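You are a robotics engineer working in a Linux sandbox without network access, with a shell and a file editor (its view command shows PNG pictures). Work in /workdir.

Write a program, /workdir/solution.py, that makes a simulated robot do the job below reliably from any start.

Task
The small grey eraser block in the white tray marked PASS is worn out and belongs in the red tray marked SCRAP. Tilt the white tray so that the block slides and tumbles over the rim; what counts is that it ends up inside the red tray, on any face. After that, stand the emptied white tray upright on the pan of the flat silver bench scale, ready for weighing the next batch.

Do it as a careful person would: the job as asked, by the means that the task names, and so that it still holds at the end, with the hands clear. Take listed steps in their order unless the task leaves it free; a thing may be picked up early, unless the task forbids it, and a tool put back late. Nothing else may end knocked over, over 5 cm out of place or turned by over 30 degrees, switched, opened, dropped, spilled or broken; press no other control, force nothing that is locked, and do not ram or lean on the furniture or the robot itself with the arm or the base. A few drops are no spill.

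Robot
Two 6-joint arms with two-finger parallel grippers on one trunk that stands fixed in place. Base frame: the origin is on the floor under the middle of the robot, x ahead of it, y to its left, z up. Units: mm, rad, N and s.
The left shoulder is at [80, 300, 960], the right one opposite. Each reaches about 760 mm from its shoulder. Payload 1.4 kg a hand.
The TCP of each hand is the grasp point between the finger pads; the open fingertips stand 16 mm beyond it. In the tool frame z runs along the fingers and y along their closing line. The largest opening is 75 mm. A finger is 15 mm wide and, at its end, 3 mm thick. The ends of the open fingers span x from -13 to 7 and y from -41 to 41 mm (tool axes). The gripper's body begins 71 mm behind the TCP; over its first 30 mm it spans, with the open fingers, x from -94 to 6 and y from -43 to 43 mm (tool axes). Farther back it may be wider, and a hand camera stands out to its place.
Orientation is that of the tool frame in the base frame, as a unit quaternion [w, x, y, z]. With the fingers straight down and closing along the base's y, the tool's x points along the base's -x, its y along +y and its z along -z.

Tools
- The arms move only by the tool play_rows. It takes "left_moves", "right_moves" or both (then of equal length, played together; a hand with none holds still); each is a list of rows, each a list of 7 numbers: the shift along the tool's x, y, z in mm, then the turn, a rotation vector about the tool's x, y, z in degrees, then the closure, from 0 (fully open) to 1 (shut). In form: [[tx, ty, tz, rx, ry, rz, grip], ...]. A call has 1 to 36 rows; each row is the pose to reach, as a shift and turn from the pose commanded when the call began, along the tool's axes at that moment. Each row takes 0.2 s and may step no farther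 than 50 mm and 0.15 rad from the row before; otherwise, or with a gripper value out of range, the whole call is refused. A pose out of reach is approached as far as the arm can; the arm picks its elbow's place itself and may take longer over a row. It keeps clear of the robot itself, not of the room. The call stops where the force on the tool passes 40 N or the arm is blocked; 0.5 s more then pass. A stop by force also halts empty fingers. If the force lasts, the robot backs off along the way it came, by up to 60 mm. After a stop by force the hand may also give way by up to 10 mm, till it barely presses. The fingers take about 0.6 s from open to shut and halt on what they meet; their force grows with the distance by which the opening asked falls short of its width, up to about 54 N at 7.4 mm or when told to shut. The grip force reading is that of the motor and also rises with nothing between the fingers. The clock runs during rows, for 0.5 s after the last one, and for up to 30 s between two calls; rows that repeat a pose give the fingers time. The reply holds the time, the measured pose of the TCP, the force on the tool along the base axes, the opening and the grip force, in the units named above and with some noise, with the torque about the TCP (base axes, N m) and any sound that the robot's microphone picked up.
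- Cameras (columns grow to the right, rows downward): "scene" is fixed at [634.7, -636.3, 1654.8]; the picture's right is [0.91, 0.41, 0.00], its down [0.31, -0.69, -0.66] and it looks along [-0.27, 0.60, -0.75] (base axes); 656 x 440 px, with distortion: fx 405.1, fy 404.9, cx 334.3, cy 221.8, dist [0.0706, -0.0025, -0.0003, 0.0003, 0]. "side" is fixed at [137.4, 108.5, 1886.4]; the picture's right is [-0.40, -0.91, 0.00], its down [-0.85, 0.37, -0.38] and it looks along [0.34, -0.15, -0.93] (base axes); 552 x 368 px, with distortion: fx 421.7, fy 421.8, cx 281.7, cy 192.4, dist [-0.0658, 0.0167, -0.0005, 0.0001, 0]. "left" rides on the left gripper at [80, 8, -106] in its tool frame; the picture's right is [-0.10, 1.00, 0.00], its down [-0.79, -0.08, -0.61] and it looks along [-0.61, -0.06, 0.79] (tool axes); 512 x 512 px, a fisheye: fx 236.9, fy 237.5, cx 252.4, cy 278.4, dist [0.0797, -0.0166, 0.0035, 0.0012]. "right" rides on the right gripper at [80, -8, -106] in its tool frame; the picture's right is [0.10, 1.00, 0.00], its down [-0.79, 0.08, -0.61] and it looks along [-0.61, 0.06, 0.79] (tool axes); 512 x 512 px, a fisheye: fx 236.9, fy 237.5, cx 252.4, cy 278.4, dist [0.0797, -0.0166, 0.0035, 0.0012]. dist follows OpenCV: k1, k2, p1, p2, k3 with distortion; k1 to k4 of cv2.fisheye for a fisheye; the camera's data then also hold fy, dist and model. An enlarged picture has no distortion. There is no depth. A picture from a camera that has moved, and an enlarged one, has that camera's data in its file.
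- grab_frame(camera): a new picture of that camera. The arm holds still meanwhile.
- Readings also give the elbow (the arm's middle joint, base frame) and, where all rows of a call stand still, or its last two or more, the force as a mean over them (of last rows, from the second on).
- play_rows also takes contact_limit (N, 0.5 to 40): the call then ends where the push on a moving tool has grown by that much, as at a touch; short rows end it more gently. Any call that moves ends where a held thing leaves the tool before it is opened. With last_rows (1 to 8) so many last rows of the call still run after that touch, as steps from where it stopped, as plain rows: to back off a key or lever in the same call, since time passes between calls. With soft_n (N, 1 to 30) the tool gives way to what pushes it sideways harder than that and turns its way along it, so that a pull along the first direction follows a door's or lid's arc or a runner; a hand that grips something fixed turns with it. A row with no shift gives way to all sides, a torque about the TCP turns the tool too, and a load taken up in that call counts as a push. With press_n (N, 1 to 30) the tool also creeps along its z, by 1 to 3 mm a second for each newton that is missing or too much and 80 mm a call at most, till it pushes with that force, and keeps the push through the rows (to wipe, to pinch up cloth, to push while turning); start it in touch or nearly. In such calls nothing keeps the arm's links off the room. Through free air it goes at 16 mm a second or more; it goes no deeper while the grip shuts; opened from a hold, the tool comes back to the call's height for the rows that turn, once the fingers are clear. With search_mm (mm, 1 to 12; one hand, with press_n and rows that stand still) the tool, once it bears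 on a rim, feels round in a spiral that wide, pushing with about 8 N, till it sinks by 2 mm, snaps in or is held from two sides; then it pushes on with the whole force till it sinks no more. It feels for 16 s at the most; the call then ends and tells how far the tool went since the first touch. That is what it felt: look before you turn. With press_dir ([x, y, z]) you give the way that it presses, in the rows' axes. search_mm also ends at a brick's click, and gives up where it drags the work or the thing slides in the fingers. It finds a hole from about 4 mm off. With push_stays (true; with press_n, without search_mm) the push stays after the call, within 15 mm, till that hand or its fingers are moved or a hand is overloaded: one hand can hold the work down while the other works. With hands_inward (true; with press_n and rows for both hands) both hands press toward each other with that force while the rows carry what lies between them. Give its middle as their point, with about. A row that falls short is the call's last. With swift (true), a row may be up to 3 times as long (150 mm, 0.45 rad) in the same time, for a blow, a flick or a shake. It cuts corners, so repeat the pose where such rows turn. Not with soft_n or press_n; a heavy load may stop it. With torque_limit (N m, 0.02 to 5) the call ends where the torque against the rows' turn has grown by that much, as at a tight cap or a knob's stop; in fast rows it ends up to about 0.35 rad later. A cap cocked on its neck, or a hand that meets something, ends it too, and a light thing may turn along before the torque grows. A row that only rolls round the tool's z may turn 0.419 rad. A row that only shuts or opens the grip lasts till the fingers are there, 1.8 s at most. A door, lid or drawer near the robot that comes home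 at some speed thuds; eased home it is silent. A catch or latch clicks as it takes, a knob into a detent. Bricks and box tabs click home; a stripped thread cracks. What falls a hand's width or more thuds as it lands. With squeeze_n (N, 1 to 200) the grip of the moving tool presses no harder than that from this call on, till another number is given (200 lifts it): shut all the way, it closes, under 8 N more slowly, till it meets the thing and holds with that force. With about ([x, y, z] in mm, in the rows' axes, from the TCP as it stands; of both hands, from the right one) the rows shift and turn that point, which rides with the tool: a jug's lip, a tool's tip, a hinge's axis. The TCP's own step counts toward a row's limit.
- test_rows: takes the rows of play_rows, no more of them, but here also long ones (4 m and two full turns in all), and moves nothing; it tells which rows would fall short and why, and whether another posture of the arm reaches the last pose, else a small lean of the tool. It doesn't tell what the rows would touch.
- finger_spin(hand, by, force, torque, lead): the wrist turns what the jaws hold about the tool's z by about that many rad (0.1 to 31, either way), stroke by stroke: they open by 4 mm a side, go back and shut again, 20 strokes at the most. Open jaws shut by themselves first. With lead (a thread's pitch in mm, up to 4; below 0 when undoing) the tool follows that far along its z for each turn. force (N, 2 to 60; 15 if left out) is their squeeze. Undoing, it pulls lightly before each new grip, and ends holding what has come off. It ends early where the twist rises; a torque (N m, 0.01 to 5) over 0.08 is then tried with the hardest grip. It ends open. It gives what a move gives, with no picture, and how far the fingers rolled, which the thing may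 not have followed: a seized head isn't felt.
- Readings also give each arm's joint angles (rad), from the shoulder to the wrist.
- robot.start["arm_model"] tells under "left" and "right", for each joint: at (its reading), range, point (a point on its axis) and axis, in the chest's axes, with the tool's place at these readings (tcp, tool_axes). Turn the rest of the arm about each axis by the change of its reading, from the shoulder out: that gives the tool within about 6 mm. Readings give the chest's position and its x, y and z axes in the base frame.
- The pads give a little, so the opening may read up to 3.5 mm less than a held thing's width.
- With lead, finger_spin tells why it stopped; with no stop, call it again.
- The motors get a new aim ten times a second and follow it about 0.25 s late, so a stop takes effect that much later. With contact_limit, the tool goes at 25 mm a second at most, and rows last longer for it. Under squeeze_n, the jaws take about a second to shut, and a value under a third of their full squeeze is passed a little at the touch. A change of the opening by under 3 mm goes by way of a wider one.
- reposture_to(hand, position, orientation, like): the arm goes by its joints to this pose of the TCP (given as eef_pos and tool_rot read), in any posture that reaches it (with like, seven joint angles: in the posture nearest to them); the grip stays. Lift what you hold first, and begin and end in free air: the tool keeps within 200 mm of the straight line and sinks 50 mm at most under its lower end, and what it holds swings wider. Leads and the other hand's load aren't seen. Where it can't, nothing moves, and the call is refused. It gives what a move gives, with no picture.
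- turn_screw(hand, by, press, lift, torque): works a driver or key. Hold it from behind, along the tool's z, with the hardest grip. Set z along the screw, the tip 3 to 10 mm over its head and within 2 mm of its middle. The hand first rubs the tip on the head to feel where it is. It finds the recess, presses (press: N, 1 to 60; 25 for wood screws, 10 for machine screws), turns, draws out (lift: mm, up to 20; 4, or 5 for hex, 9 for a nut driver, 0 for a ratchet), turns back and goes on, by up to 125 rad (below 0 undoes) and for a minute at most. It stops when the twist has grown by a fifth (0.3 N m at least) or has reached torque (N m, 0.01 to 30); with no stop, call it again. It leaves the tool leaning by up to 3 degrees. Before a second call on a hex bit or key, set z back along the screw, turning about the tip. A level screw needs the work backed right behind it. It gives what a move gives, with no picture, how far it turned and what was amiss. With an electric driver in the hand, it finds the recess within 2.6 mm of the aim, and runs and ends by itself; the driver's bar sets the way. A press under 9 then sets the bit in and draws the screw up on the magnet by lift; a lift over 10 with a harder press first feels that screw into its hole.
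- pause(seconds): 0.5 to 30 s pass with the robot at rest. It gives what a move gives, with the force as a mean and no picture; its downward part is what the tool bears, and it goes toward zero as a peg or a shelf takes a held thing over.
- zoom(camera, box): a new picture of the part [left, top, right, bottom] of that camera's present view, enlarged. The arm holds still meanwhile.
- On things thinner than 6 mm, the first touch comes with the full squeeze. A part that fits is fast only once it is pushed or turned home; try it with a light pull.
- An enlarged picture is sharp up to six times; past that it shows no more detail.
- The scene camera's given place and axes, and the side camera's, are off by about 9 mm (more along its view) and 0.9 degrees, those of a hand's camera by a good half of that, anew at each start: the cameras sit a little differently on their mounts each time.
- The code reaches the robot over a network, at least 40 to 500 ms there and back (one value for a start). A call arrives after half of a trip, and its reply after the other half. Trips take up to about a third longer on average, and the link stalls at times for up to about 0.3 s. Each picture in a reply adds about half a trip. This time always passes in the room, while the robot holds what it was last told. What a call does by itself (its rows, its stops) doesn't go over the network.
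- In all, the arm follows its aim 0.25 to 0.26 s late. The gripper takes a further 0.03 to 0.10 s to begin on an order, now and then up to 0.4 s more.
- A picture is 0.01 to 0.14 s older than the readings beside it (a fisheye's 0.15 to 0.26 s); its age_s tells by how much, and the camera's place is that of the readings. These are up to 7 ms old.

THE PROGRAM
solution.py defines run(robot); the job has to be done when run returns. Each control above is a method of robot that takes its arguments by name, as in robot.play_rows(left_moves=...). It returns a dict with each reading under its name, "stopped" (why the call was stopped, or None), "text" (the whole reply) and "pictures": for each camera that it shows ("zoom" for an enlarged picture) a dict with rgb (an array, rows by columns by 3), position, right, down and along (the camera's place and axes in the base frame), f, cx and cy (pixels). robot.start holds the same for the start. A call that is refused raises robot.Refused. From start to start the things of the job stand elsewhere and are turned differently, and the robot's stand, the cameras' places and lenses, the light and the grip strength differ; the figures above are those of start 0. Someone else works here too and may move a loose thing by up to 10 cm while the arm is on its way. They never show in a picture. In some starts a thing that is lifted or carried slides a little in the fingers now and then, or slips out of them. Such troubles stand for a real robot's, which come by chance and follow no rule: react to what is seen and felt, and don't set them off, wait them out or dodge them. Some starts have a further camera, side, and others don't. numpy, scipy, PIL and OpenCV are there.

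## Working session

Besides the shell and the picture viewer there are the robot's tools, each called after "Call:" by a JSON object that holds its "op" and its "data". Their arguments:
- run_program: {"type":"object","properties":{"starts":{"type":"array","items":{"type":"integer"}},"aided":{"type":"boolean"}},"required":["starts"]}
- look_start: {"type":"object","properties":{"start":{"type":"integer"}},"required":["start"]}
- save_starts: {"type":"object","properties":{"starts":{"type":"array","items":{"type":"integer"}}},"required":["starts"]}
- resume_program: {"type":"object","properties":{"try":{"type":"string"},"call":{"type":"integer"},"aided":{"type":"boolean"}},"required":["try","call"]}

Start 0 reads:
time: 0.0
left_eef_pos: [306.5, 297.9, 886.0]
left_tool_rot: [0.002, 0.005, 1.0, -0.003]
left_wrist_force: [-0.3, 0.3, -0.1]
left_moment: [0.0, -0.01, 0.0]
left_finger_gap: 75.0
left_finger_force: 0.1
left_joint angles: [0.005, 0.136, 0.0, 2.061, 0.939, 1.566, -0.003]
left_elbow: [115.9, 300.0, 1221.8]
right_eef_pos: [308.5, -299.9, 885.9]
right_tool_rot: [0.007, -0.004, 1.0, -0.004]
right_wrist_force: [0.7, 0.4, 0.1]
right_moment: [0.0, 0.0, -0.01]
right_finger_gap: 75.0
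right_finger_force: 0.0
right_joint angles: [0.005, 0.134, 0.0, 2.063, 0.93, 1.58, -0.002]
right_elbow: [115.0, -300.0, 1222.0]
chest position: [-0.1, -0.1, 960.2]
chest axes: [[1.0, 0.0, 0.0], [0.0, 1.0, 0.0], [0.0, 0.0, 1.0]]
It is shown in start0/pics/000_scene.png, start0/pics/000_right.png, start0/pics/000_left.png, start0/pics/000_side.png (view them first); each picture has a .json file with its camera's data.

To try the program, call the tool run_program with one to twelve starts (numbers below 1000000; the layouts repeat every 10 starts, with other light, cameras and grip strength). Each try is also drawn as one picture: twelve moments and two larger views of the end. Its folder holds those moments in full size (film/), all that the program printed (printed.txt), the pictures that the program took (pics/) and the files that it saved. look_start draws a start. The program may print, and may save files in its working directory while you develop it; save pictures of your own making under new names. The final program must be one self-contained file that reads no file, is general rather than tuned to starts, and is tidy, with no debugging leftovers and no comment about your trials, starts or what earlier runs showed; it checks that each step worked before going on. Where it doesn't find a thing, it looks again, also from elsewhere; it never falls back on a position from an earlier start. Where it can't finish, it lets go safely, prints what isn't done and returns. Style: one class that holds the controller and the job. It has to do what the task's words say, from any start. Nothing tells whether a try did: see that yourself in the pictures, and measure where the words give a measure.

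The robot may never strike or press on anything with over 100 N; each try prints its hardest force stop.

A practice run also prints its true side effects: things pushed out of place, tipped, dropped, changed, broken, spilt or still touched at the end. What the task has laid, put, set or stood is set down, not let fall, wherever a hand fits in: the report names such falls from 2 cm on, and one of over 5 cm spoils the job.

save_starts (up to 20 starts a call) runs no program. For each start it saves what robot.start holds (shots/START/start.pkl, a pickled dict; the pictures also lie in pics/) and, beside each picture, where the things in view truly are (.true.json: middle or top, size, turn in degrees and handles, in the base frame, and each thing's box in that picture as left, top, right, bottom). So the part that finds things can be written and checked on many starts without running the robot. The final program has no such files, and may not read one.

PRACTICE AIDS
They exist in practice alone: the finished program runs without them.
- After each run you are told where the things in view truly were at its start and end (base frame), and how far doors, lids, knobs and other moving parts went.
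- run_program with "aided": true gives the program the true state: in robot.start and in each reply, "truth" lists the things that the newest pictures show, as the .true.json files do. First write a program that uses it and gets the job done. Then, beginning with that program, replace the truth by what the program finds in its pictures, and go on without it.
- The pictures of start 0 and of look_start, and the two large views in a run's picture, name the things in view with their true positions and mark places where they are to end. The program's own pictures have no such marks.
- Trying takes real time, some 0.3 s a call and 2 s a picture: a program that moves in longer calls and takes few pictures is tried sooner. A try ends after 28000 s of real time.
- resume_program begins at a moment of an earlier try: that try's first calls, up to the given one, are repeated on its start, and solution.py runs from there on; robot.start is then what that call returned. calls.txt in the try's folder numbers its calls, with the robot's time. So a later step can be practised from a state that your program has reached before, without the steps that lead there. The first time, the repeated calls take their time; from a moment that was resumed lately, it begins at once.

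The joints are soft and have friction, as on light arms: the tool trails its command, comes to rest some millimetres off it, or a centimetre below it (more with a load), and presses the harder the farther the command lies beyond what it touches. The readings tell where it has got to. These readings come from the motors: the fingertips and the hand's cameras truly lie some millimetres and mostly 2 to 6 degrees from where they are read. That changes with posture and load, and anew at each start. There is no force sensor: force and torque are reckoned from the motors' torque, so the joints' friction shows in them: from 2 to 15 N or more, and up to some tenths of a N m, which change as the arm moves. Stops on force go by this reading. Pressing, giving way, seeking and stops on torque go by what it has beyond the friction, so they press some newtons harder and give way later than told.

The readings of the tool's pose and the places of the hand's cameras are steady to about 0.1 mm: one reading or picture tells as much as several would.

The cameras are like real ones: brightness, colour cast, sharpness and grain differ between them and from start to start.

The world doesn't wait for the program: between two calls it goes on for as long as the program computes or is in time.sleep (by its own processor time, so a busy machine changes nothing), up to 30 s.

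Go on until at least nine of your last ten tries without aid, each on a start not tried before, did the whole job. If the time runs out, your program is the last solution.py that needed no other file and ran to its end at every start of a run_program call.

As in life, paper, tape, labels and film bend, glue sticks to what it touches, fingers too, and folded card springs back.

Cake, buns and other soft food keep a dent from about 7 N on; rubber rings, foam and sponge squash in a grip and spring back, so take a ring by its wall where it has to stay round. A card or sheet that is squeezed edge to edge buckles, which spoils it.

```bash
cd /workdir; ls -laR . | head -50; cat start0/pics/*.json
```

```text
.:
total 16
drwxr-xr-x  4 agent agent 4096 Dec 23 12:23 .
drwxr-xr-x 22 root  root  4096 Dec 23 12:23 ..
drwxr-xr-x  2 agent agent 4096 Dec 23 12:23 pics
drwxr-xr-x  3 agent agent 4096 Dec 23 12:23 start0

./pics:
total 8
drwxr-xr-x 2 agent agent 4096 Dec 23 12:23 .
drwxr-xr-x 4 agent agent 4096 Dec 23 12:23 ..

./start0:
total 12
drwxr-xr-x 3 agent agent 4096 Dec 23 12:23 .
drwxr-xr-x 4 agent agent 4096 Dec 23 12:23 ..
drwxr-xr-x 2 agent agent 4096 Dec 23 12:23 pics

./start0/pics:
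total 1388
drwxr-xr-x 2 agent agent   4096 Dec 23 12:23 .
drwxr-xr-x 3 agent agent   4096 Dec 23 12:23 ..
-rw-r--r-- 1 agent agent    272 Jan  1  1970 000_left.json
-rw-r--r-- 1 agent agent 325858 Jan  1  1970 000_left.png
-rw-r--r-- 1 agent agent    272 Jan  1  1970 000_right.json
-rw-r--r-- 1 agent agent 337879 Jan  1  1970 000_right.png
-rw-r--r-- 1 agent agent    273 Jan  1  1970 000_scene.json
-rw-r--r-- 1 agent agent 400621 Jan  1  1970 000_scene.png
-rw-r--r-- 1 agent agent    276 Jan  1  1970 000_side.json
-rw-r--r-- 1 agent agent 324294 Jan  1  1970 000_side.png
{"position": [226.3, 307.1, 992.0], "right": [0.108, 0.9941, -0.0061], "down": [0.7836, -0.0813, 0.6159], "along": [0.6117, -0.0713, -0.7878], "f": 236.9, "cx": 252.4, "cy": 278.4, "fy": 237.5, "dist": [0.0797, -0.0166, 0.0035, 0.0012], "model": "fisheye", "age_s": 0.206}{"position": [226.9, -307.8, 990.4], "right": [-0.1036, 0.9946, -0.0095], "down": [0.7776, 0.0868, 0.6228], "along": [0.6203, 0.057, -0.7823], "f": 236.9, "cx": 252.4, "cy": 278.4, "fy": 237.5, "dist": [0.0797, -0.0166, 0.0035, 0.0012], "model": "fisheye", "age_s": 0.234}{"position": [634.7, -636.3, 1654.8], "right": [0.912, 0.4102, 0.0], "down": [0.3091, -0.6874, -0.6573], "along": [-0.2696, 0.5994, -0.7537], "f": 405.1, "cx": 334.3, "cy": 221.8, "fy": 404.9, "dist": [0.0706, -0.0025, -0.0003, 0.0003, 0], "model": "radial", "age_s": 0.07}{"position": [137.4, 108.5, 1886.4], "right": [-0.4045, -0.9146, 0.0], "down": [-0.8473, 0.3747, -0.3763], "along": [0.3441, -0.1522, -0.9265], "f": 421.7, "cx": 281.7, "cy": 192.4, "fy": 421.8, "dist": [-0.0658, 0.0167, -0.0005, 0.0001, 0], "model": "radial", "age_s": 0.083}
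```

View /workdir/start0/pics/000_scene.png

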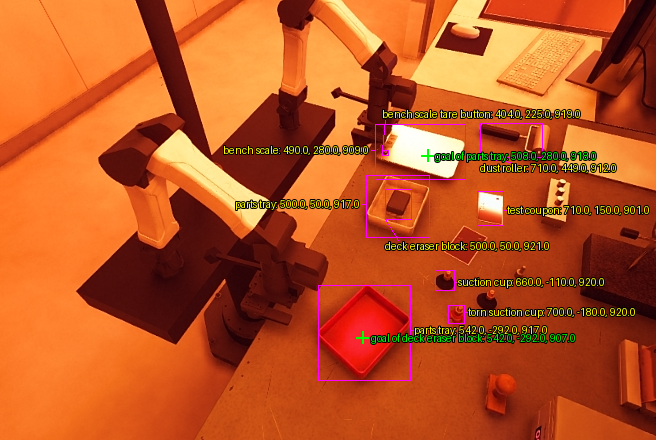

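View /workdir/start0/pics/000_right.png

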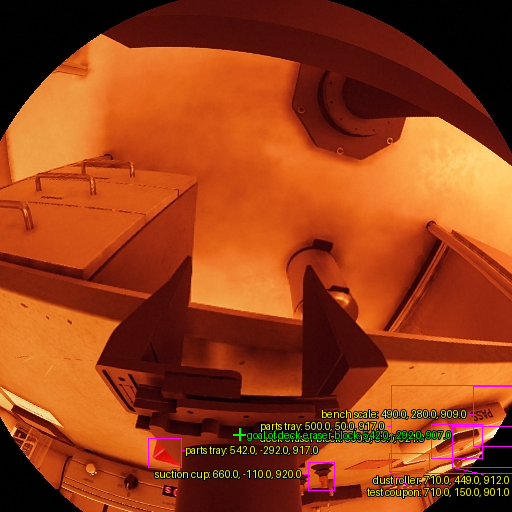

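View /workdir/start0/pics/000_left.png

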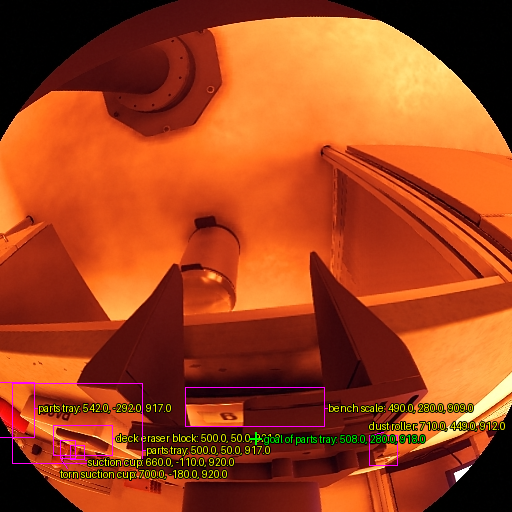

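View /workdir/start0/pics/000_side.png

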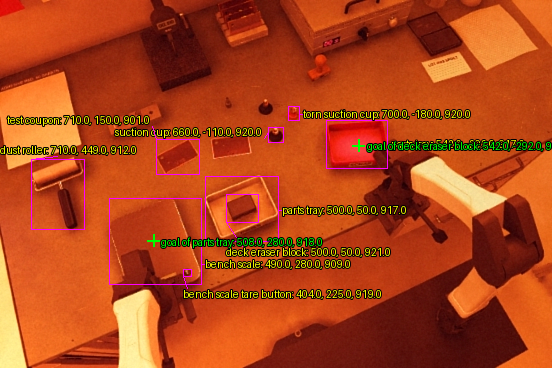

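Call:
{"op": "save_starts", "data": {"starts": [0,1,2,3,4,5,6,7,8,9,10,11,12,13,14,15,16,17,18,19]}}

```text
shots/0: start.pkl, pics/000_scene.true.json, pics/000_right.true.json, pics/000_left.true.json, pics/000_side.true.json
start 1: the simulator could not run this start; take another
shots/2: start.pkl, pics/000_scene.true.json, pics/000_right.true.json, pics/000_left.true.json, pics/000_side.true.json
shots/3: start.pkl, pics/000_scene.true.json, pics/000_right.true.json, pics/000_left.true.json, pics/000_side.true.json
shots/4: start.pkl, pics/000_scene.true.json, pics/000_right.true.json, pics/000_left.true.json, pics/000_side.true.json
shots/5: start.pkl, pics/000_scene.true.json, pics/000_right.true.json, pics/000_left.true.json, pics/000_side.true.json
shots/6: start.pkl, pics/000_scene.true.json, pics/000_right.true.json, pics/000_left.true.json, pics/000_side.true.json
shots/7: start.pkl, pics/000_scene.true.json, pics/000_right.true.json, pics/000_left.true.json, pics/000_side.true.json
shots/8: start.pkl, pics/000_scene.true.json, pics/000_right.true.json, pics/000_left.true.json, pics/000_side.true.json
shots/9: start.pkl, pics/000_scene.true.json, pics/000_right.true.json, pics/000_left.true.json, pics/000_side.true.json
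shots/10: start.pkl, pics/000_scene.true.json, pics/000_right.true.json, pics/000_left.true.json, pics/000_side.true.json
start 11: the simulator could not run this start; take another
shots/12: start.pkl, pics/000_scene.true.json, pics/000_right.true.json, pics/000_left.true.json, pics/000_side.true.json
shots/13: start.pkl, pics/000_scene.true.json, pics/000_right.true.json, pics/000_left.true.json, pics/000_side.true.json
shots/14: start.pkl, pics/000_scene.true.json, pics/000_right.true.json, pics/000_left.true.json, pics/000_side.true.json
shots/15: start.pkl, pics/000_scene.true.json, pics/000_right.true.json, pics/000_left.true.json, pics/000_side.true.json
shots/16: start.pkl, pics/000_scene.true.json, pics/000_right.true.json, pics/000_left.true.json, pics/000_side.true.json
shots/17: start.pkl, pics/000_scene.true.json, pics/000_right.true.json, pics/000_left.true.json, pics/000_side.true.json
shots/18: start.pkl, pics/000_scene.true.json, pics/000_right.true.json, pics/000_left.true.json, pics/000_side.true.json
shots/19: start.pkl, pics/000_scene.true.json, pics/000_right.true.json, pics/000_left.true.json, pics/000_side.true.json
```

```bash
cd /workdir; nproc; free -g; python3 -c "import numpy, scipy, cv2, PIL; print(numpy.__version__, scipy.__version__, cv2.__version__, PIL.__version__)"; python3 --version; pip list 2>/dev/null
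```

```text
2
               total        used        free      shared  buff/cache   available
Mem:               3           0           3           0           0           3
Swap:              0           0           0
2.3.5 1.16.1 4.12.0 12.3.0
Python 3.13.15
```

```bash
cd /workdir; ls -R shots/0; cat shots/0/pics/000_scene.true.json; echo; python3 -c "
import pickle, numpy as np
d=pickle.load(open('shots/0/start.pkl','rb'))
for k,v in d.items():
    if k=='pictures':
        for c,p in v.items():
            print(c,{a:(b.shape if a=='rgb' else b) for a,b in p.items()})
    else: print(k,repr(v))
"
```

```text
shots/0:
pics
start.pkl

shots/0/pics:
000_left.json
000_left.png
000_left.true.json
000_right.json
000_right.png
000_right.true.json
000_scene.json
000_scene.png
000_scene.true.json
000_side.json
000_side.png
000_side.true.json
{"time_s": 0.0, "things": [{"name": "deck eraser block", "centre": [500.0, 50.0, 921.0], "size": [65.0, 45.0, 34.0], "yaw": -90.0, "tilt": 0, "foot_top_z": [904.0, 938.0], "box": [385, 189, 411, 219]}, {"name": "parts tray", "centre": [542.0, -292.0, 917.0], "size": [150.0, 115.0, 35.0], "yaw": -110.0, "tilt": 0, "foot_top_z": [900.0, 935.0], "box": [318, 285, 410, 380]}, {"name": "parts tray", "centre": [500.0, 50.0, 917.0], "size": [150.0, 115.0, 35.0], "yaw": -90.0, "tilt": 0, "foot_top_z": [900.0, 935.0], "box": [366, 175, 429, 237]}, {"name": "bench scale pan", "top": [508.0, 280.0, 918.0], "size": [146.0, 140.0], "yaw": -90.0}, {"name": "bench scale tare button", "centre": [404.0, 225.0, 919.0], "handles": [[404.0, 225.0, 921.0]], "moves": "slides", "axis": [0.0, 0.0, -1.0], "now": -0.0, "shut_open": [0.0, 2.0], "box": [382, 150, 388, 155]}, {"name": "bench scale", "centre": [490.0, 280.0, 909.0], "size": [170.0, 220.0, 18.0],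 "yaw": -90.0, "tilt": 0, "foot_top_z": [900.0, 918.0], "box": [375, 124, 465, 179]}, {"name": "suction cup", "centre": [660.0, -110.0, 920.0], "size": [40.0, 40.0, 40.0], "yaw": 10.0, "tilt": 0, "foot_top_z": [900.0, 940.0], "box": [435, 270, 454, 290]}, {"name": "torn suction cup", "centre": [700.0, -180.0, 920.0], "size": [30.0, 30.0, 40.0], "yaw": 10.0, "tilt": 0, "foot_top_z": [900.0, 940.0], "box": [448, 305, 464, 323]}, {"name": "dust roller", "centre": [710.0, 449.0, 912.0], "size": [134.0, 173.0, 24.0], "yaw": -90.0, "tilt": 0, "foot_top_z": [900.0, 924.0], "box": [480, 123, 542, 157]}, {"name": "test coupon", "centre": [710.0, 150.0, 901.0], "size": [100.0, 60.0, 2.0], "yaw": -82.0, "tilt": 0, "foot_top_z": [900.0, 902.0], "box": [477, 191, 503, 225]}]}
stopped None
text 'time: 0.0\nleft_eef_pos: [306.5, 297.9, 886.0]\nleft_tool_rot: [0.002, 0.005, 1.0, -0.003]\nleft_wrist_force: [-0.3, 0.3, -0.1]\nleft_moment: [0.0, -0.01, 0.0]\nleft_finger_gap: 75.0\nleft_finger_force: 0.1\nleft_joint angles: [0.005, 0.136, 0.0, 2.061, 0.939, 1.566, -0.003]\nleft_elbow: [115.9, 300.0, 1221.8]\nright_eef_pos: [308.5, -299.9, 885.9]\nright_tool_rot: [0.007, -0.004, 1.0, -0.004]\nright_wrist_force: [0.7, 0.4, 0.1]\nright_moment: [0.0, 0.0, -0.01]\nright_finger_gap: 75.0\nright_finger_force: 0.0\nright_joint angles: [0.005, 0.134, 0.0, 2.063, 0.93, 1.58, -0.002]\nright_elbow: [115.0, -300.0, 1222.0]\nchest position: [-0.1, -0.1, 960.2]\nchest axes: [[1.0, 0.0, 0.0], [0.0, 1.0, 0.0], [0.0, 0.0, 1.0]]'
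time 0.0
left_eef_pos [306.5, 297.9, 886.0]
left_tool_rot [0.002, 0.005, 1.0, -0.003]
left_wrist_force [-0.3, 0.3, -0.1]
left_moment [0.0, -0.01, 0.0]
left_finger_gap 75.0
left_finger_force 0.1
left_joint angles [0.005, 0.136, 0.0, 2.061, 0.939, 1.566, -0.003]
left_elbow [115.9, 300.0, 1221.8]
right_eef_pos [308.5, -299.9, 885.9]
right_tool_rot [0.007, -0.004, 1.0, -0.004]
right_wrist_force [0.7, 0.4, 0.1]
right_moment [0.0, 0.0, -0.01]
right_finger_gap 75.0
right_finger_force 0.0
right_joint angles [0.005, 0.134, 0.0, 2.063, 0.93, 1.58, -0.002]
right_elbow [115.0, -300.0, 1222.0]
chest position [-0.1, -0.1, 960.2]
chest axes [[1.0, 0.0, 0.0], [0.0, 1.0, 0.0], [0.0, 0.0, 1.0]]
scene {'position': array([ 634.7, -636.3, 1654.8]), 'right': array([0.912 , 0.4102, 0.    ]), 'down': array([ 0.3091, -0.6874, -0.6573]), 'along': array([-0.2696,  0.5994, -0.7537]), 'f': 405.1, 'cx': 334.3, 'cy': 221.8, 'fy': 404.9, 'dist': array([ 0.0706, -0.0025, -0.0003,  0.0003,  0.    ]), 'model': 'radial', 'age_s': 0.07, 'rgb': (440, 656, 3)}
right {'position': array([ 226.9, -307.8,  990.4]), 'right': array([-0.1036,  0.9946, -0.0095]), 'down': array([0.7776, 0.0868, 0.6228]), 'along': array([ 0.6203,  0.057 , -0.7823]), 'f': 236.9, 'cx': 252.4, 'cy': 278.4, 'fy': 237.5, 'dist': array([ 0.0797, -0.0166,  0.0035,  0.0012]), 'model': 'fisheye', 'age_s': 0.234, 'rgb': (512, 512, 3)}
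left {'position': array([226.3, 307.1, 992. ]), 'right': array([ 0.108 ,  0.9941, -0.0061]), 'down': array([ 0.7836, -0.0813,  0.6159]), 'along': array([ 0.6117, -0.0713, -0.7878]), 'f': 236.9, 'cx': 252.4, 'cy': 278.4, 'fy': 237.5, 'dist': array([ 0.0797, -0.0166,  0.0035,  0.0012]), 'model': 'fisheye', 'age_s': 0.206, 'rgb': (512, 512, 3)}
side {'position': array([ 137.4,  108.5, 1886.4]), 'right': array([-0.4045, -0.9146,  0.    ]), 'down': array([-0.8473,  0.3747, -0.3763]), 'along': array([ 0.3441, -0.1522, -0.9265]), 'f': 421.7, 'cx': 281.7, 'cy': 192.4, 'fy': 421.8, 'dist': array([-0.0658,  0.0167, -0.0005,  0.0001,  0.    ]), 'model': 'radial', 'age_s': 0.083, 'rgb': (368, 552, 3)}
arm_model {'left': {'at': [0.00576, 0.13666, 0.0, 2.06123, 0.93969, 1.56486, -0.00384], 'range': [[-2.58309, 3.01942], [-1.53589, 2.05949], [0.0, 0.0], [0.03491, 3.05433], [-1.53589, 1.53589], [0.03491, 3.10669], [-2.05949, 2.05949]], 'point': [[60.0, 300.0, -40.9], [80.0, 299.9, 0.0], [80.0, 299.9, 0.0], [116.0, 299.7, 261.5], [349.6, 298.3, 166.4], [389.4, 298.1, 92.5], [350.0, 298.1, 57.1]], 'axis': [[0.0, 0.0, -1.0], [0.0057, 1.0, 0.0], [0.0, 0.0, 0.0], [0.0057, 1.0, 0.0], [0.0057, 1.0, 0.0], [1.0, -0.0057, 0.0041], [-0.0041, 0.006, 1.0]], 'slides': [False, False, False, False, False, False, False], 'tcp': [306.5, 297.8, -74.1], 'tool_axes': [[-0.9999, 0.0097, -0.0041], [0.0097, 0.9999, -0.0059], [0.0041, -0.006, -1.0]]}, 'right': {'at': [0.00576, 0.13369, 0.0, 2.06263, 0.93078, 1.57865, -0.00122], 'range': [[-2.58309, 3.01942], [-1.53589, 2.05949], [0.0, 0.0], [0.03491, 3.05433], [-1.53589, 1.53589], [0.03491, 3.10669], [-2.05949, 2.05949]], 'point': [[60.0, -300.0, -40.9], [80.0, -299.9, 0.0], [80.0, -299.9, 0.0], [115.2, -299.7, 261.6], [348.9, -298.3, 166.8], [389.5, -298.1, 93.4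], [350.5, -298.6, 57.5]], 'axis': [[0.0, 0.0, 1.0], [-0.0058, 1.0, 0.0], [0.0, 0.0, 0.0], [-0.0058, 1.0, 0.0], [-0.0058, 1.0, 0.0], [-0.9999, -0.0058, -0.0144], [0.0144, -0.0079, -0.9999]], 'slides': [False, False, False, False, False, False, False], 'tcp': [308.4, -299.9, -74.1], 'tool_axes': [[-0.9999, -0.007, -0.0144], [-0.0069, 0.9999, -0.008], [0.0144, -0.0079, -0.9999]]}}
```

```bash
cd /workdir; python3 -c "
import pickle, numpy as np, json, glob
from PIL import Image
S=[0,2,3,4,5,6,7,8,9,10,12,13,14,15,16,17,18,19]
for s in S:
    d=pickle.load(open(f'shots/{s}/start.pkl','rb'))
    t=json.load(open(f'shots/{s}/pics/000_scene.true.json'))['things']
    print(s, list(d['pictures']), d['left_eef_pos'], d['right_eef_pos'], d['chest position'], d['chest axes'][0], 'cam',d['pictures']['scene']['position'], d['pictures']['scene']['f'],d['pictures']['scene']['rgb'].shape, d['pictures']['side']['position'] if 'side' in d['pictures'] else None)
    for x in t:
        if x['name'] in('deck eraser block','parts tray','bench scale pan','bench scale','bench scale tare button'):
            print('    ',x['name'],x.get('centre',x.get('top')),x.get('size'),x.get('yaw'))
ims=[pickle.load(open(f'shots/{s}/start.pkl','rb'))['pictures']['scene']['rgb'] for s in S]
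for k in range(2):
    W=Image.new('RGB',(656*3,440*3))
    for i,im in enumerate(ims[k*9:k*9+9]):
        W.paste(Image.fromarray(im),(656*(i%3),440*(i//3)))
    W.save(f'/tmp/m{k}.png')
"
```

```text
0 ['scene', 'right', 'left', 'side'] [306.5, 297.9, 886.0] [308.5, -299.9, 885.9] [-0.1, -0.1, 960.2] [1.0, 0.0, 0.0] cam [ 634.7 -636.3 1654.8] 405.1 (440, 656, 3) [ 137.4  108.5 1886.4]
     deck eraser block [500.0, 50.0, 921.0] [65.0, 45.0, 34.0] -90.0
     parts tray [542.0, -292.0, 917.0] [150.0, 115.0, 35.0] -110.0
     parts tray [500.0, 50.0, 917.0] [150.0, 115.0, 35.0] -90.0
     bench scale pan [508.0, 280.0, 918.0] [146.0, 140.0] -90.0
     bench scale tare button [404.0, 225.0, 919.0] None None
     bench scale [490.0, 280.0, 909.0] [170.0, 220.0, 18.0] -90.0
2 ['scene', 'right', 'left', 'side'] [305.7, 301.2, 885.0] [306.5, -302.2, 884.5] [0.1, -0.0, 960.0] [1.0, 0.0, 0.0] cam [ 655.3 -513.6 1772.1] 387.6 (440, 656, 3) [ 184.4 -155.9 1886.7]
     deck eraser block [500.0, 0.0, 921.0] [65.0, 45.0, 34.0] -90.0
     parts tray [602.0, -306.0, 917.0] [150.0, 115.0, 35.0] -96.0
     parts tray [500.0, 0.0, 917.0] [150.0, 115.0, 35.0] -90.0
     bench scale pan [508.0, 230.0, 918.0] [146.0, 140.0] -90.0
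     bench scale tare button [404.0, 175.0, 919.0] None None
     bench scale [490.0, 230.0, 909.0] [170.0, 220.0, 18.0] -90.0
3 ['scene', 'right', 'left', 'side'] [305.6, 299.5, 887.6] [310.9, -297.2, 886.8] [-0.1, -0.2, 960.1] [1.0, 0.0, 0.0] cam [ 919.9   22.5 1718.9] 587.0 (440, 656, 3) [ 178.4 -210.  1842.4]
     deck eraser block [500.0, 0.0, 921.0] [65.0, 45.0, 34.0] -90.0
     parts tray [486.0, -238.0, 917.0] [150.0, 115.0, 35.0] 121.0
     parts tray [500.0, 0.0, 917.0] [150.0, 115.0, 35.0] -90.0
     bench scale pan [508.0, 230.0, 918.0] [146.0, 140.0] -90.0
     bench scale tare button [404.0, 175.0, 919.0] None None
     bench scale [490.0, 230.0, 909.0] [170.0, 220.0, 18.0] -90.0
4 ['scene', 'right', 'left', 'side'] [397.5, 298.2, 885.2] [307.1, -300.6, 884.9] [0.0, -0.0, 960.1] [1.0, 0.0, 0.0] cam [1133.  -784.1 1684.1] 587.0 (440, 656, 3) [ 669.5 -262.3 1849.5]
     deck eraser block [600.0, 50.0, 921.0] [65.0, 45.0, 34.0] -90.0
     parts tray [540.0, -259.0, 917.0] [150.0, 115.0, 35.0] 83.0
     parts tray [600.0, 50.0, 917.0] [150.0, 115.0, 35.0] -90.0
     bench scale pan [608.0, 280.0, 918.0] [146.0, 140.0] -90.0
     bench scale tare button [504.0, 225.0, 919.0] None None
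     bench scale [590.0, 280.0, 909.0] [170.0, 220.0, 18.0] -90.0
5 ['scene', 'right', 'left', 'side'] [306.9, 300.4, 884.9] [306.2, -299.9, 884.1] [-0.0, -0.2, 959.9] [1.0, 0.0, 0.0] cam [ 470.4 -760.7 1711.5] 400.9 (440, 656, 3) [  94.2  -51.  2289.5]
     deck eraser block [500.0, -100.0, 921.0] [65.0, 45.0, 34.0] -90.0
     parts tray [484.0, -443.0, 917.0] [150.0, 115.0, 35.0] 68.0
     parts tray [500.0, -100.0, 917.0] [150.0, 115.0, 35.0] -90.0
     bench scale pan [508.0, 130.0, 918.0] [146.0, 140.0] -90.0
     bench scale tare button [404.0, 75.0, 919.0] None None
     bench scale [490.0, 130.0, 909.0] [170.0, 220.0, 18.0] -90.0
6 ['scene', 'right', 'left', 'side'] [314.5, 300.3, 1034.0] [238.4, -461.4, 1034.4] [-0.1, 0.0, 959.9] [1.0, 0.0, 0.0] cam [ 922.4  196.8 1688.9] 546.2 (440, 656, 3) [ 192.6   27.  1911.8]
     deck eraser block [500.0, -100.0, 921.0] [65.0, 45.0, 34.0] -90.0
     parts tray [439.0, -288.0, 917.0] [150.0, 115.0, 35.0] -37.0
     parts tray [500.0, -100.0, 917.0] [150.0, 115.0, 35.0] -90.0
     bench scale pan [508.0, 130.0, 918.0] [146.0, 140.0] -90.0
     bench scale tare button [404.0, 75.0, 919.0] None None
     bench scale [490.0, 130.0, 909.0] [170.0, 220.0, 18.0] -90.0
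7 ['scene', 'right', 'left', 'side'] [302.6, 298.0, 889.0] [308.0, -300.7, 884.7] [0.1, 0.2, 960.0] [1.0, 0.0, 0.0] cam [ 955.5 -124.7 1774.4] 587.0 (440, 656, 3) [ 335.3  259.4 1881.3]
     deck eraser block [500.0, -50.0, 921.0] [65.0, 45.0, 34.0] -90.0
     parts tray [497.0, -381.0, 917.0] [150.0, 115.0, 35.0] 126.0
     parts tray [500.0, -50.0, 917.0] [150.0, 115.0, 35.0] -90.0
     bench scale pan [508.0, 180.0, 918.0] [146.0, 140.0] -90.0
     bench scale tare button [404.0, 125.0, 919.0] None None
     bench scale [490.0, 180.0, 909.0] [170.0, 220.0, 18.0] -90.0
8 ['scene', 'right', 'left', 'side'] [302.3, 299.4, 884.9] [306.8, -298.0, 884.7] [0.2, 0.1, 960.0] [1.0, 0.0, 0.0] cam [ 849.2 -650.8 1484.6] 469.7 (440, 656, 3) [ 471.3 -156.5 1912.8]
     deck eraser block [500.0, 0.0, 921.0] [65.0, 45.0, 34.0] -90.0
     parts tray [562.0, -283.0, 917.0] [150.0, 115.0, 35.0] 81.0
     parts tray [500.0, 0.0, 917.0] [150.0, 115.0, 35.0] -90.0
     bench scale pan [508.0, 230.0, 918.0] [146.0, 140.0] -90.0
     bench scale tare button [404.0, 175.0, 919.0] None None
     bench scale [490.0, 230.0, 909.0] [170.0, 220.0, 18.0] -90.0
9 ['scene', 'right', 'left', 'side'] [306.0, 300.1, 1032.8] [236.4, -463.2, 1034.6] [0.1, 0.1, 959.9] [1.0, 0.0, 0.0] cam [ 749.8 -346.7 1793.4] 530.4 (440, 656, 3) [ 240.1  -48.6 1947.8]
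     deck eraser block [450.0, 0.0, 921.0] [65.0, 45.0, 34.0] -90.0
     parts tray [379.0, -252.0, 917.0] [150.0, 115.0, 35.0] 25.0
     parts tray [450.0, 0.0, 917.0] [150.0, 115.0, 35.0] -90.0
     bench scale pan [458.0, 230.0, 918.0] [146.0, 140.0] -90.0
     bench scale tare button [354.0, 175.0, 919.0] None None
     bench scale [440.0, 230.0, 909.0] [170.0, 220.0, 18.0] -90.0
10 ['scene', 'right', 'left', 'side'] [306.3, 300.5, 885.9] [308.1, -302.6, 885.4] [0.1, -0.1, 959.9] [1.0, 0.0, 0.0] cam [ 922.5 -462.9 1644.3] 447.3 (440, 656, 3) [ 611.9  182.8 1907.2]
     deck eraser block [500.0, 50.0, 921.0] [65.0, 45.0, 34.0] -90.0
     parts tray [542.0, -292.0, 917.0] [150.0, 115.0, 35.0] -110.0
     parts tray [500.0, 50.0, 917.0] [150.0, 115.0, 35.0] -90.0
     bench scale pan [508.0, 280.0, 918.0] [146.0, 140.0] -90.0
     bench scale tare button [404.0, 225.0, 919.0] None None
     bench scale [490.0, 280.0, 909.0] [170.0, 220.0, 18.0] -90.0
12 ['scene', 'right', 'left', 'side'] [305.1, 300.7, 885.0] [306.6, -300.1, 884.6] [-0.1, -0.1, 959.9] [1.0, 0.0, 0.0] cam [ 774.7 -512.7 1727.2] 396.1 (440, 656, 3) [ 292.  -138.8 1917.4]
     deck eraser block [500.0, 0.0, 921.0] [65.0, 45.0, 34.0] -90.0
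     parts tray [602.0, -306.0, 917.0] [150.0, 115.0, 35.0] -96.0
     parts tray [500.0, 0.0, 917.0] [150.0, 115.0, 35.0] -90.0
     bench scale pan [508.0, 230.0, 918.0] [146.0, 140.0] -90.0
     bench scale tare button [404.0, 175.0, 919.0] None None
     bench scale [490.0, 230.0, 909.0] [170.0, 220.0, 18.0] -90.0
13 ['scene', 'right', 'left', 'side'] [305.6, 302.0, 887.5] [310.6, -297.3, 886.8] [-0.1, 0.1, 960.0] [1.0, 0.0, 0.0] cam [ 915.6 -262.1 1674.1] 511.5 (440, 656, 3) [ 453.6  259.2 1851.2]
     deck eraser block [500.0, 0.0, 921.0] [65.0, 45.0, 34.0] -90.0
     parts tray [486.0, -238.0, 917.0] [150.0, 115.0, 35.0] 121.0
     parts tray [500.0, 0.0, 917.0] [150.0, 115.0, 35.0] -90.0
     bench scale pan [508.0, 230.0, 918.0] [146.0, 140.0] -90.0
     bench scale tare button [404.0, 175.0, 919.0] None None
     bench scale [490.0, 230.0, 909.0] [170.0, 220.0, 18.0] -90.0
14 ['scene', 'right', 'left', 'side'] [397.8, 299.7, 885.8] [307.2, -300.3, 884.8] [0.1, 0.1, 959.9] [1.0, 0.0, 0.0] cam [ 539.8 -637.2 1611.4] 425.2 (440, 656, 3) [ 713.    49.6 1881.6]
     deck eraser block [600.0, 50.0, 921.0] [65.0, 45.0, 34.0] -90.0
     parts tray [540.0, -259.0, 917.0] [150.0, 115.0, 35.0] 83.0
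     parts tray [600.0, 50.0, 917.0] [150.0, 115.0, 35.0] -90.0
     bench scale pan [608.0, 280.0, 918.0] [146.0, 140.0] -90.0
     bench scale tare button [504.0, 225.0, 919.0] None None
     bench scale [590.0, 280.0, 909.0] [170.0, 220.0, 18.0] -90.0
15 ['scene', 'right', 'left', 'side'] [306.5, 302.4, 884.9] [306.4, -299.9, 884.2] [0.0, -0.1, 960.2] [1.0, 0.0, 0.0] cam [ 598.7 -832.  1601.1] 417.5 (440, 656, 3) [  56.9 -162.1 1910.4]
     deck eraser block [500.0, -100.0, 921.0] [65.0, 45.0, 34.0] -90.0
     parts tray [484.0, -443.0, 917.0] [150.0, 115.0, 35.0] 68.0
     parts tray [500.0, -100.0, 917.0] [150.0, 115.0, 35.0] -90.0
     bench scale pan [508.0, 130.0, 918.0] [146.0, 140.0] -90.0
     bench scale tare button [404.0, 75.0, 919.0] None None
     bench scale [490.0, 130.0, 909.0] [170.0, 220.0, 18.0] -90.0
16 ['scene', 'right', 'left', 'side'] [314.3, 299.7, 1033.4] [237.0, -463.2, 1034.7] [0.1, -0.0, 960.0] [1.0, 0.0, 0.0] cam [ 819.6  530.5 1493.4] 558.1 (440, 656, 3) [ 112.1   38.8 1887.8]
     deck eraser block [500.0, -100.0, 921.0] [65.0, 45.0, 34.0] -90.0
     parts tray [439.0, -288.0, 917.0] [150.0, 115.0, 35.0] -37.0
     parts tray [500.0, -100.0, 917.0] [150.0, 115.0, 35.0] -90.0
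     bench scale pan [508.0, 130.0, 918.0] [146.0, 140.0] -90.0
     bench scale tare button [404.0, 75.0, 919.0] None None
     bench scale [490.0, 130.0, 909.0] [170.0, 220.0, 18.0] -90.0
17 ['scene', 'right', 'left', 'side'] [302.5, 299.3, 888.6] [307.6, -302.7, 884.7] [-0.0, -0.0, 960.0] [1.0, 0.0, 0.0] cam [ 419.8 -788.1 1613.3] 429.6 (440, 656, 3) [ 535.2  197.4 1902.3]
     deck eraser block [500.0, -50.0, 921.0] [65.0, 45.0, 34.0] -90.0
     parts tray [497.0, -381.0, 917.0] [150.0, 115.0, 35.0] 126.0
     parts tray [500.0, -50.0, 917.0] [150.0, 115.0, 35.0] -90.0
     bench scale pan [508.0, 180.0, 918.0] [146.0, 140.0] -90.0
     bench scale tare button [404.0, 125.0, 919.0] None None
     bench scale [490.0, 180.0, 909.0] [170.0, 220.0, 18.0] -90.0
18 ['scene', 'right', 'left', 'side'] [305.3, 300.2, 885.3] [306.7, -302.6, 884.7] [0.1, -0.1, 959.8] [1.0, 0.0, 0.0] cam [ 754.7 -668.4 1537.5] 447.7 (440, 656, 3) [ 505.3  233.4 1877.3]
     deck eraser block [500.0, 0.0, 921.0] [65.0, 45.0, 34.0] -90.0
     parts tray [562.0, -283.0, 917.0] [150.0, 115.0, 35.0] 81.0
     parts tray [500.0, 0.0, 917.0] [150.0, 115.0, 35.0] -90.0
     bench scale pan [508.0, 230.0, 918.0] [146.0, 140.0] -90.0
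     bench scale tare button [404.0, 175.0, 919.0] None None
     bench scale [490.0, 230.0, 909.0] [170.0, 220.0, 18.0] -90.0
19 ['scene', 'right', 'left', 'side'] [305.9, 299.5, 1032.8] [237.4, -461.6, 1034.2] [-0.1, 0.1, 960.0] [1.0, 0.0, 0.0] cam [ 839.5  182.7 1732.9] 503.0 (440, 656, 3) [ 233.8 -206.6 1937.2]
     deck eraser block [450.0, 0.0, 921.0] [65.0, 45.0, 34.0] -90.0
     parts tray [379.0, -252.0, 917.0] [150.0, 115.0, 35.0] 25.0
     parts tray [450.0, 0.0, 917.0] [150.0, 115.0, 35.0] -90.0
     bench scale pan [458.0, 230.0, 918.0] [146.0, 140.0] -90.0
     bench scale tare button [354.0, 175.0, 919.0] None None
     bench scale [440.0, 230.0, 909.0] [170.0, 220.0, 18.0] -90.0
```

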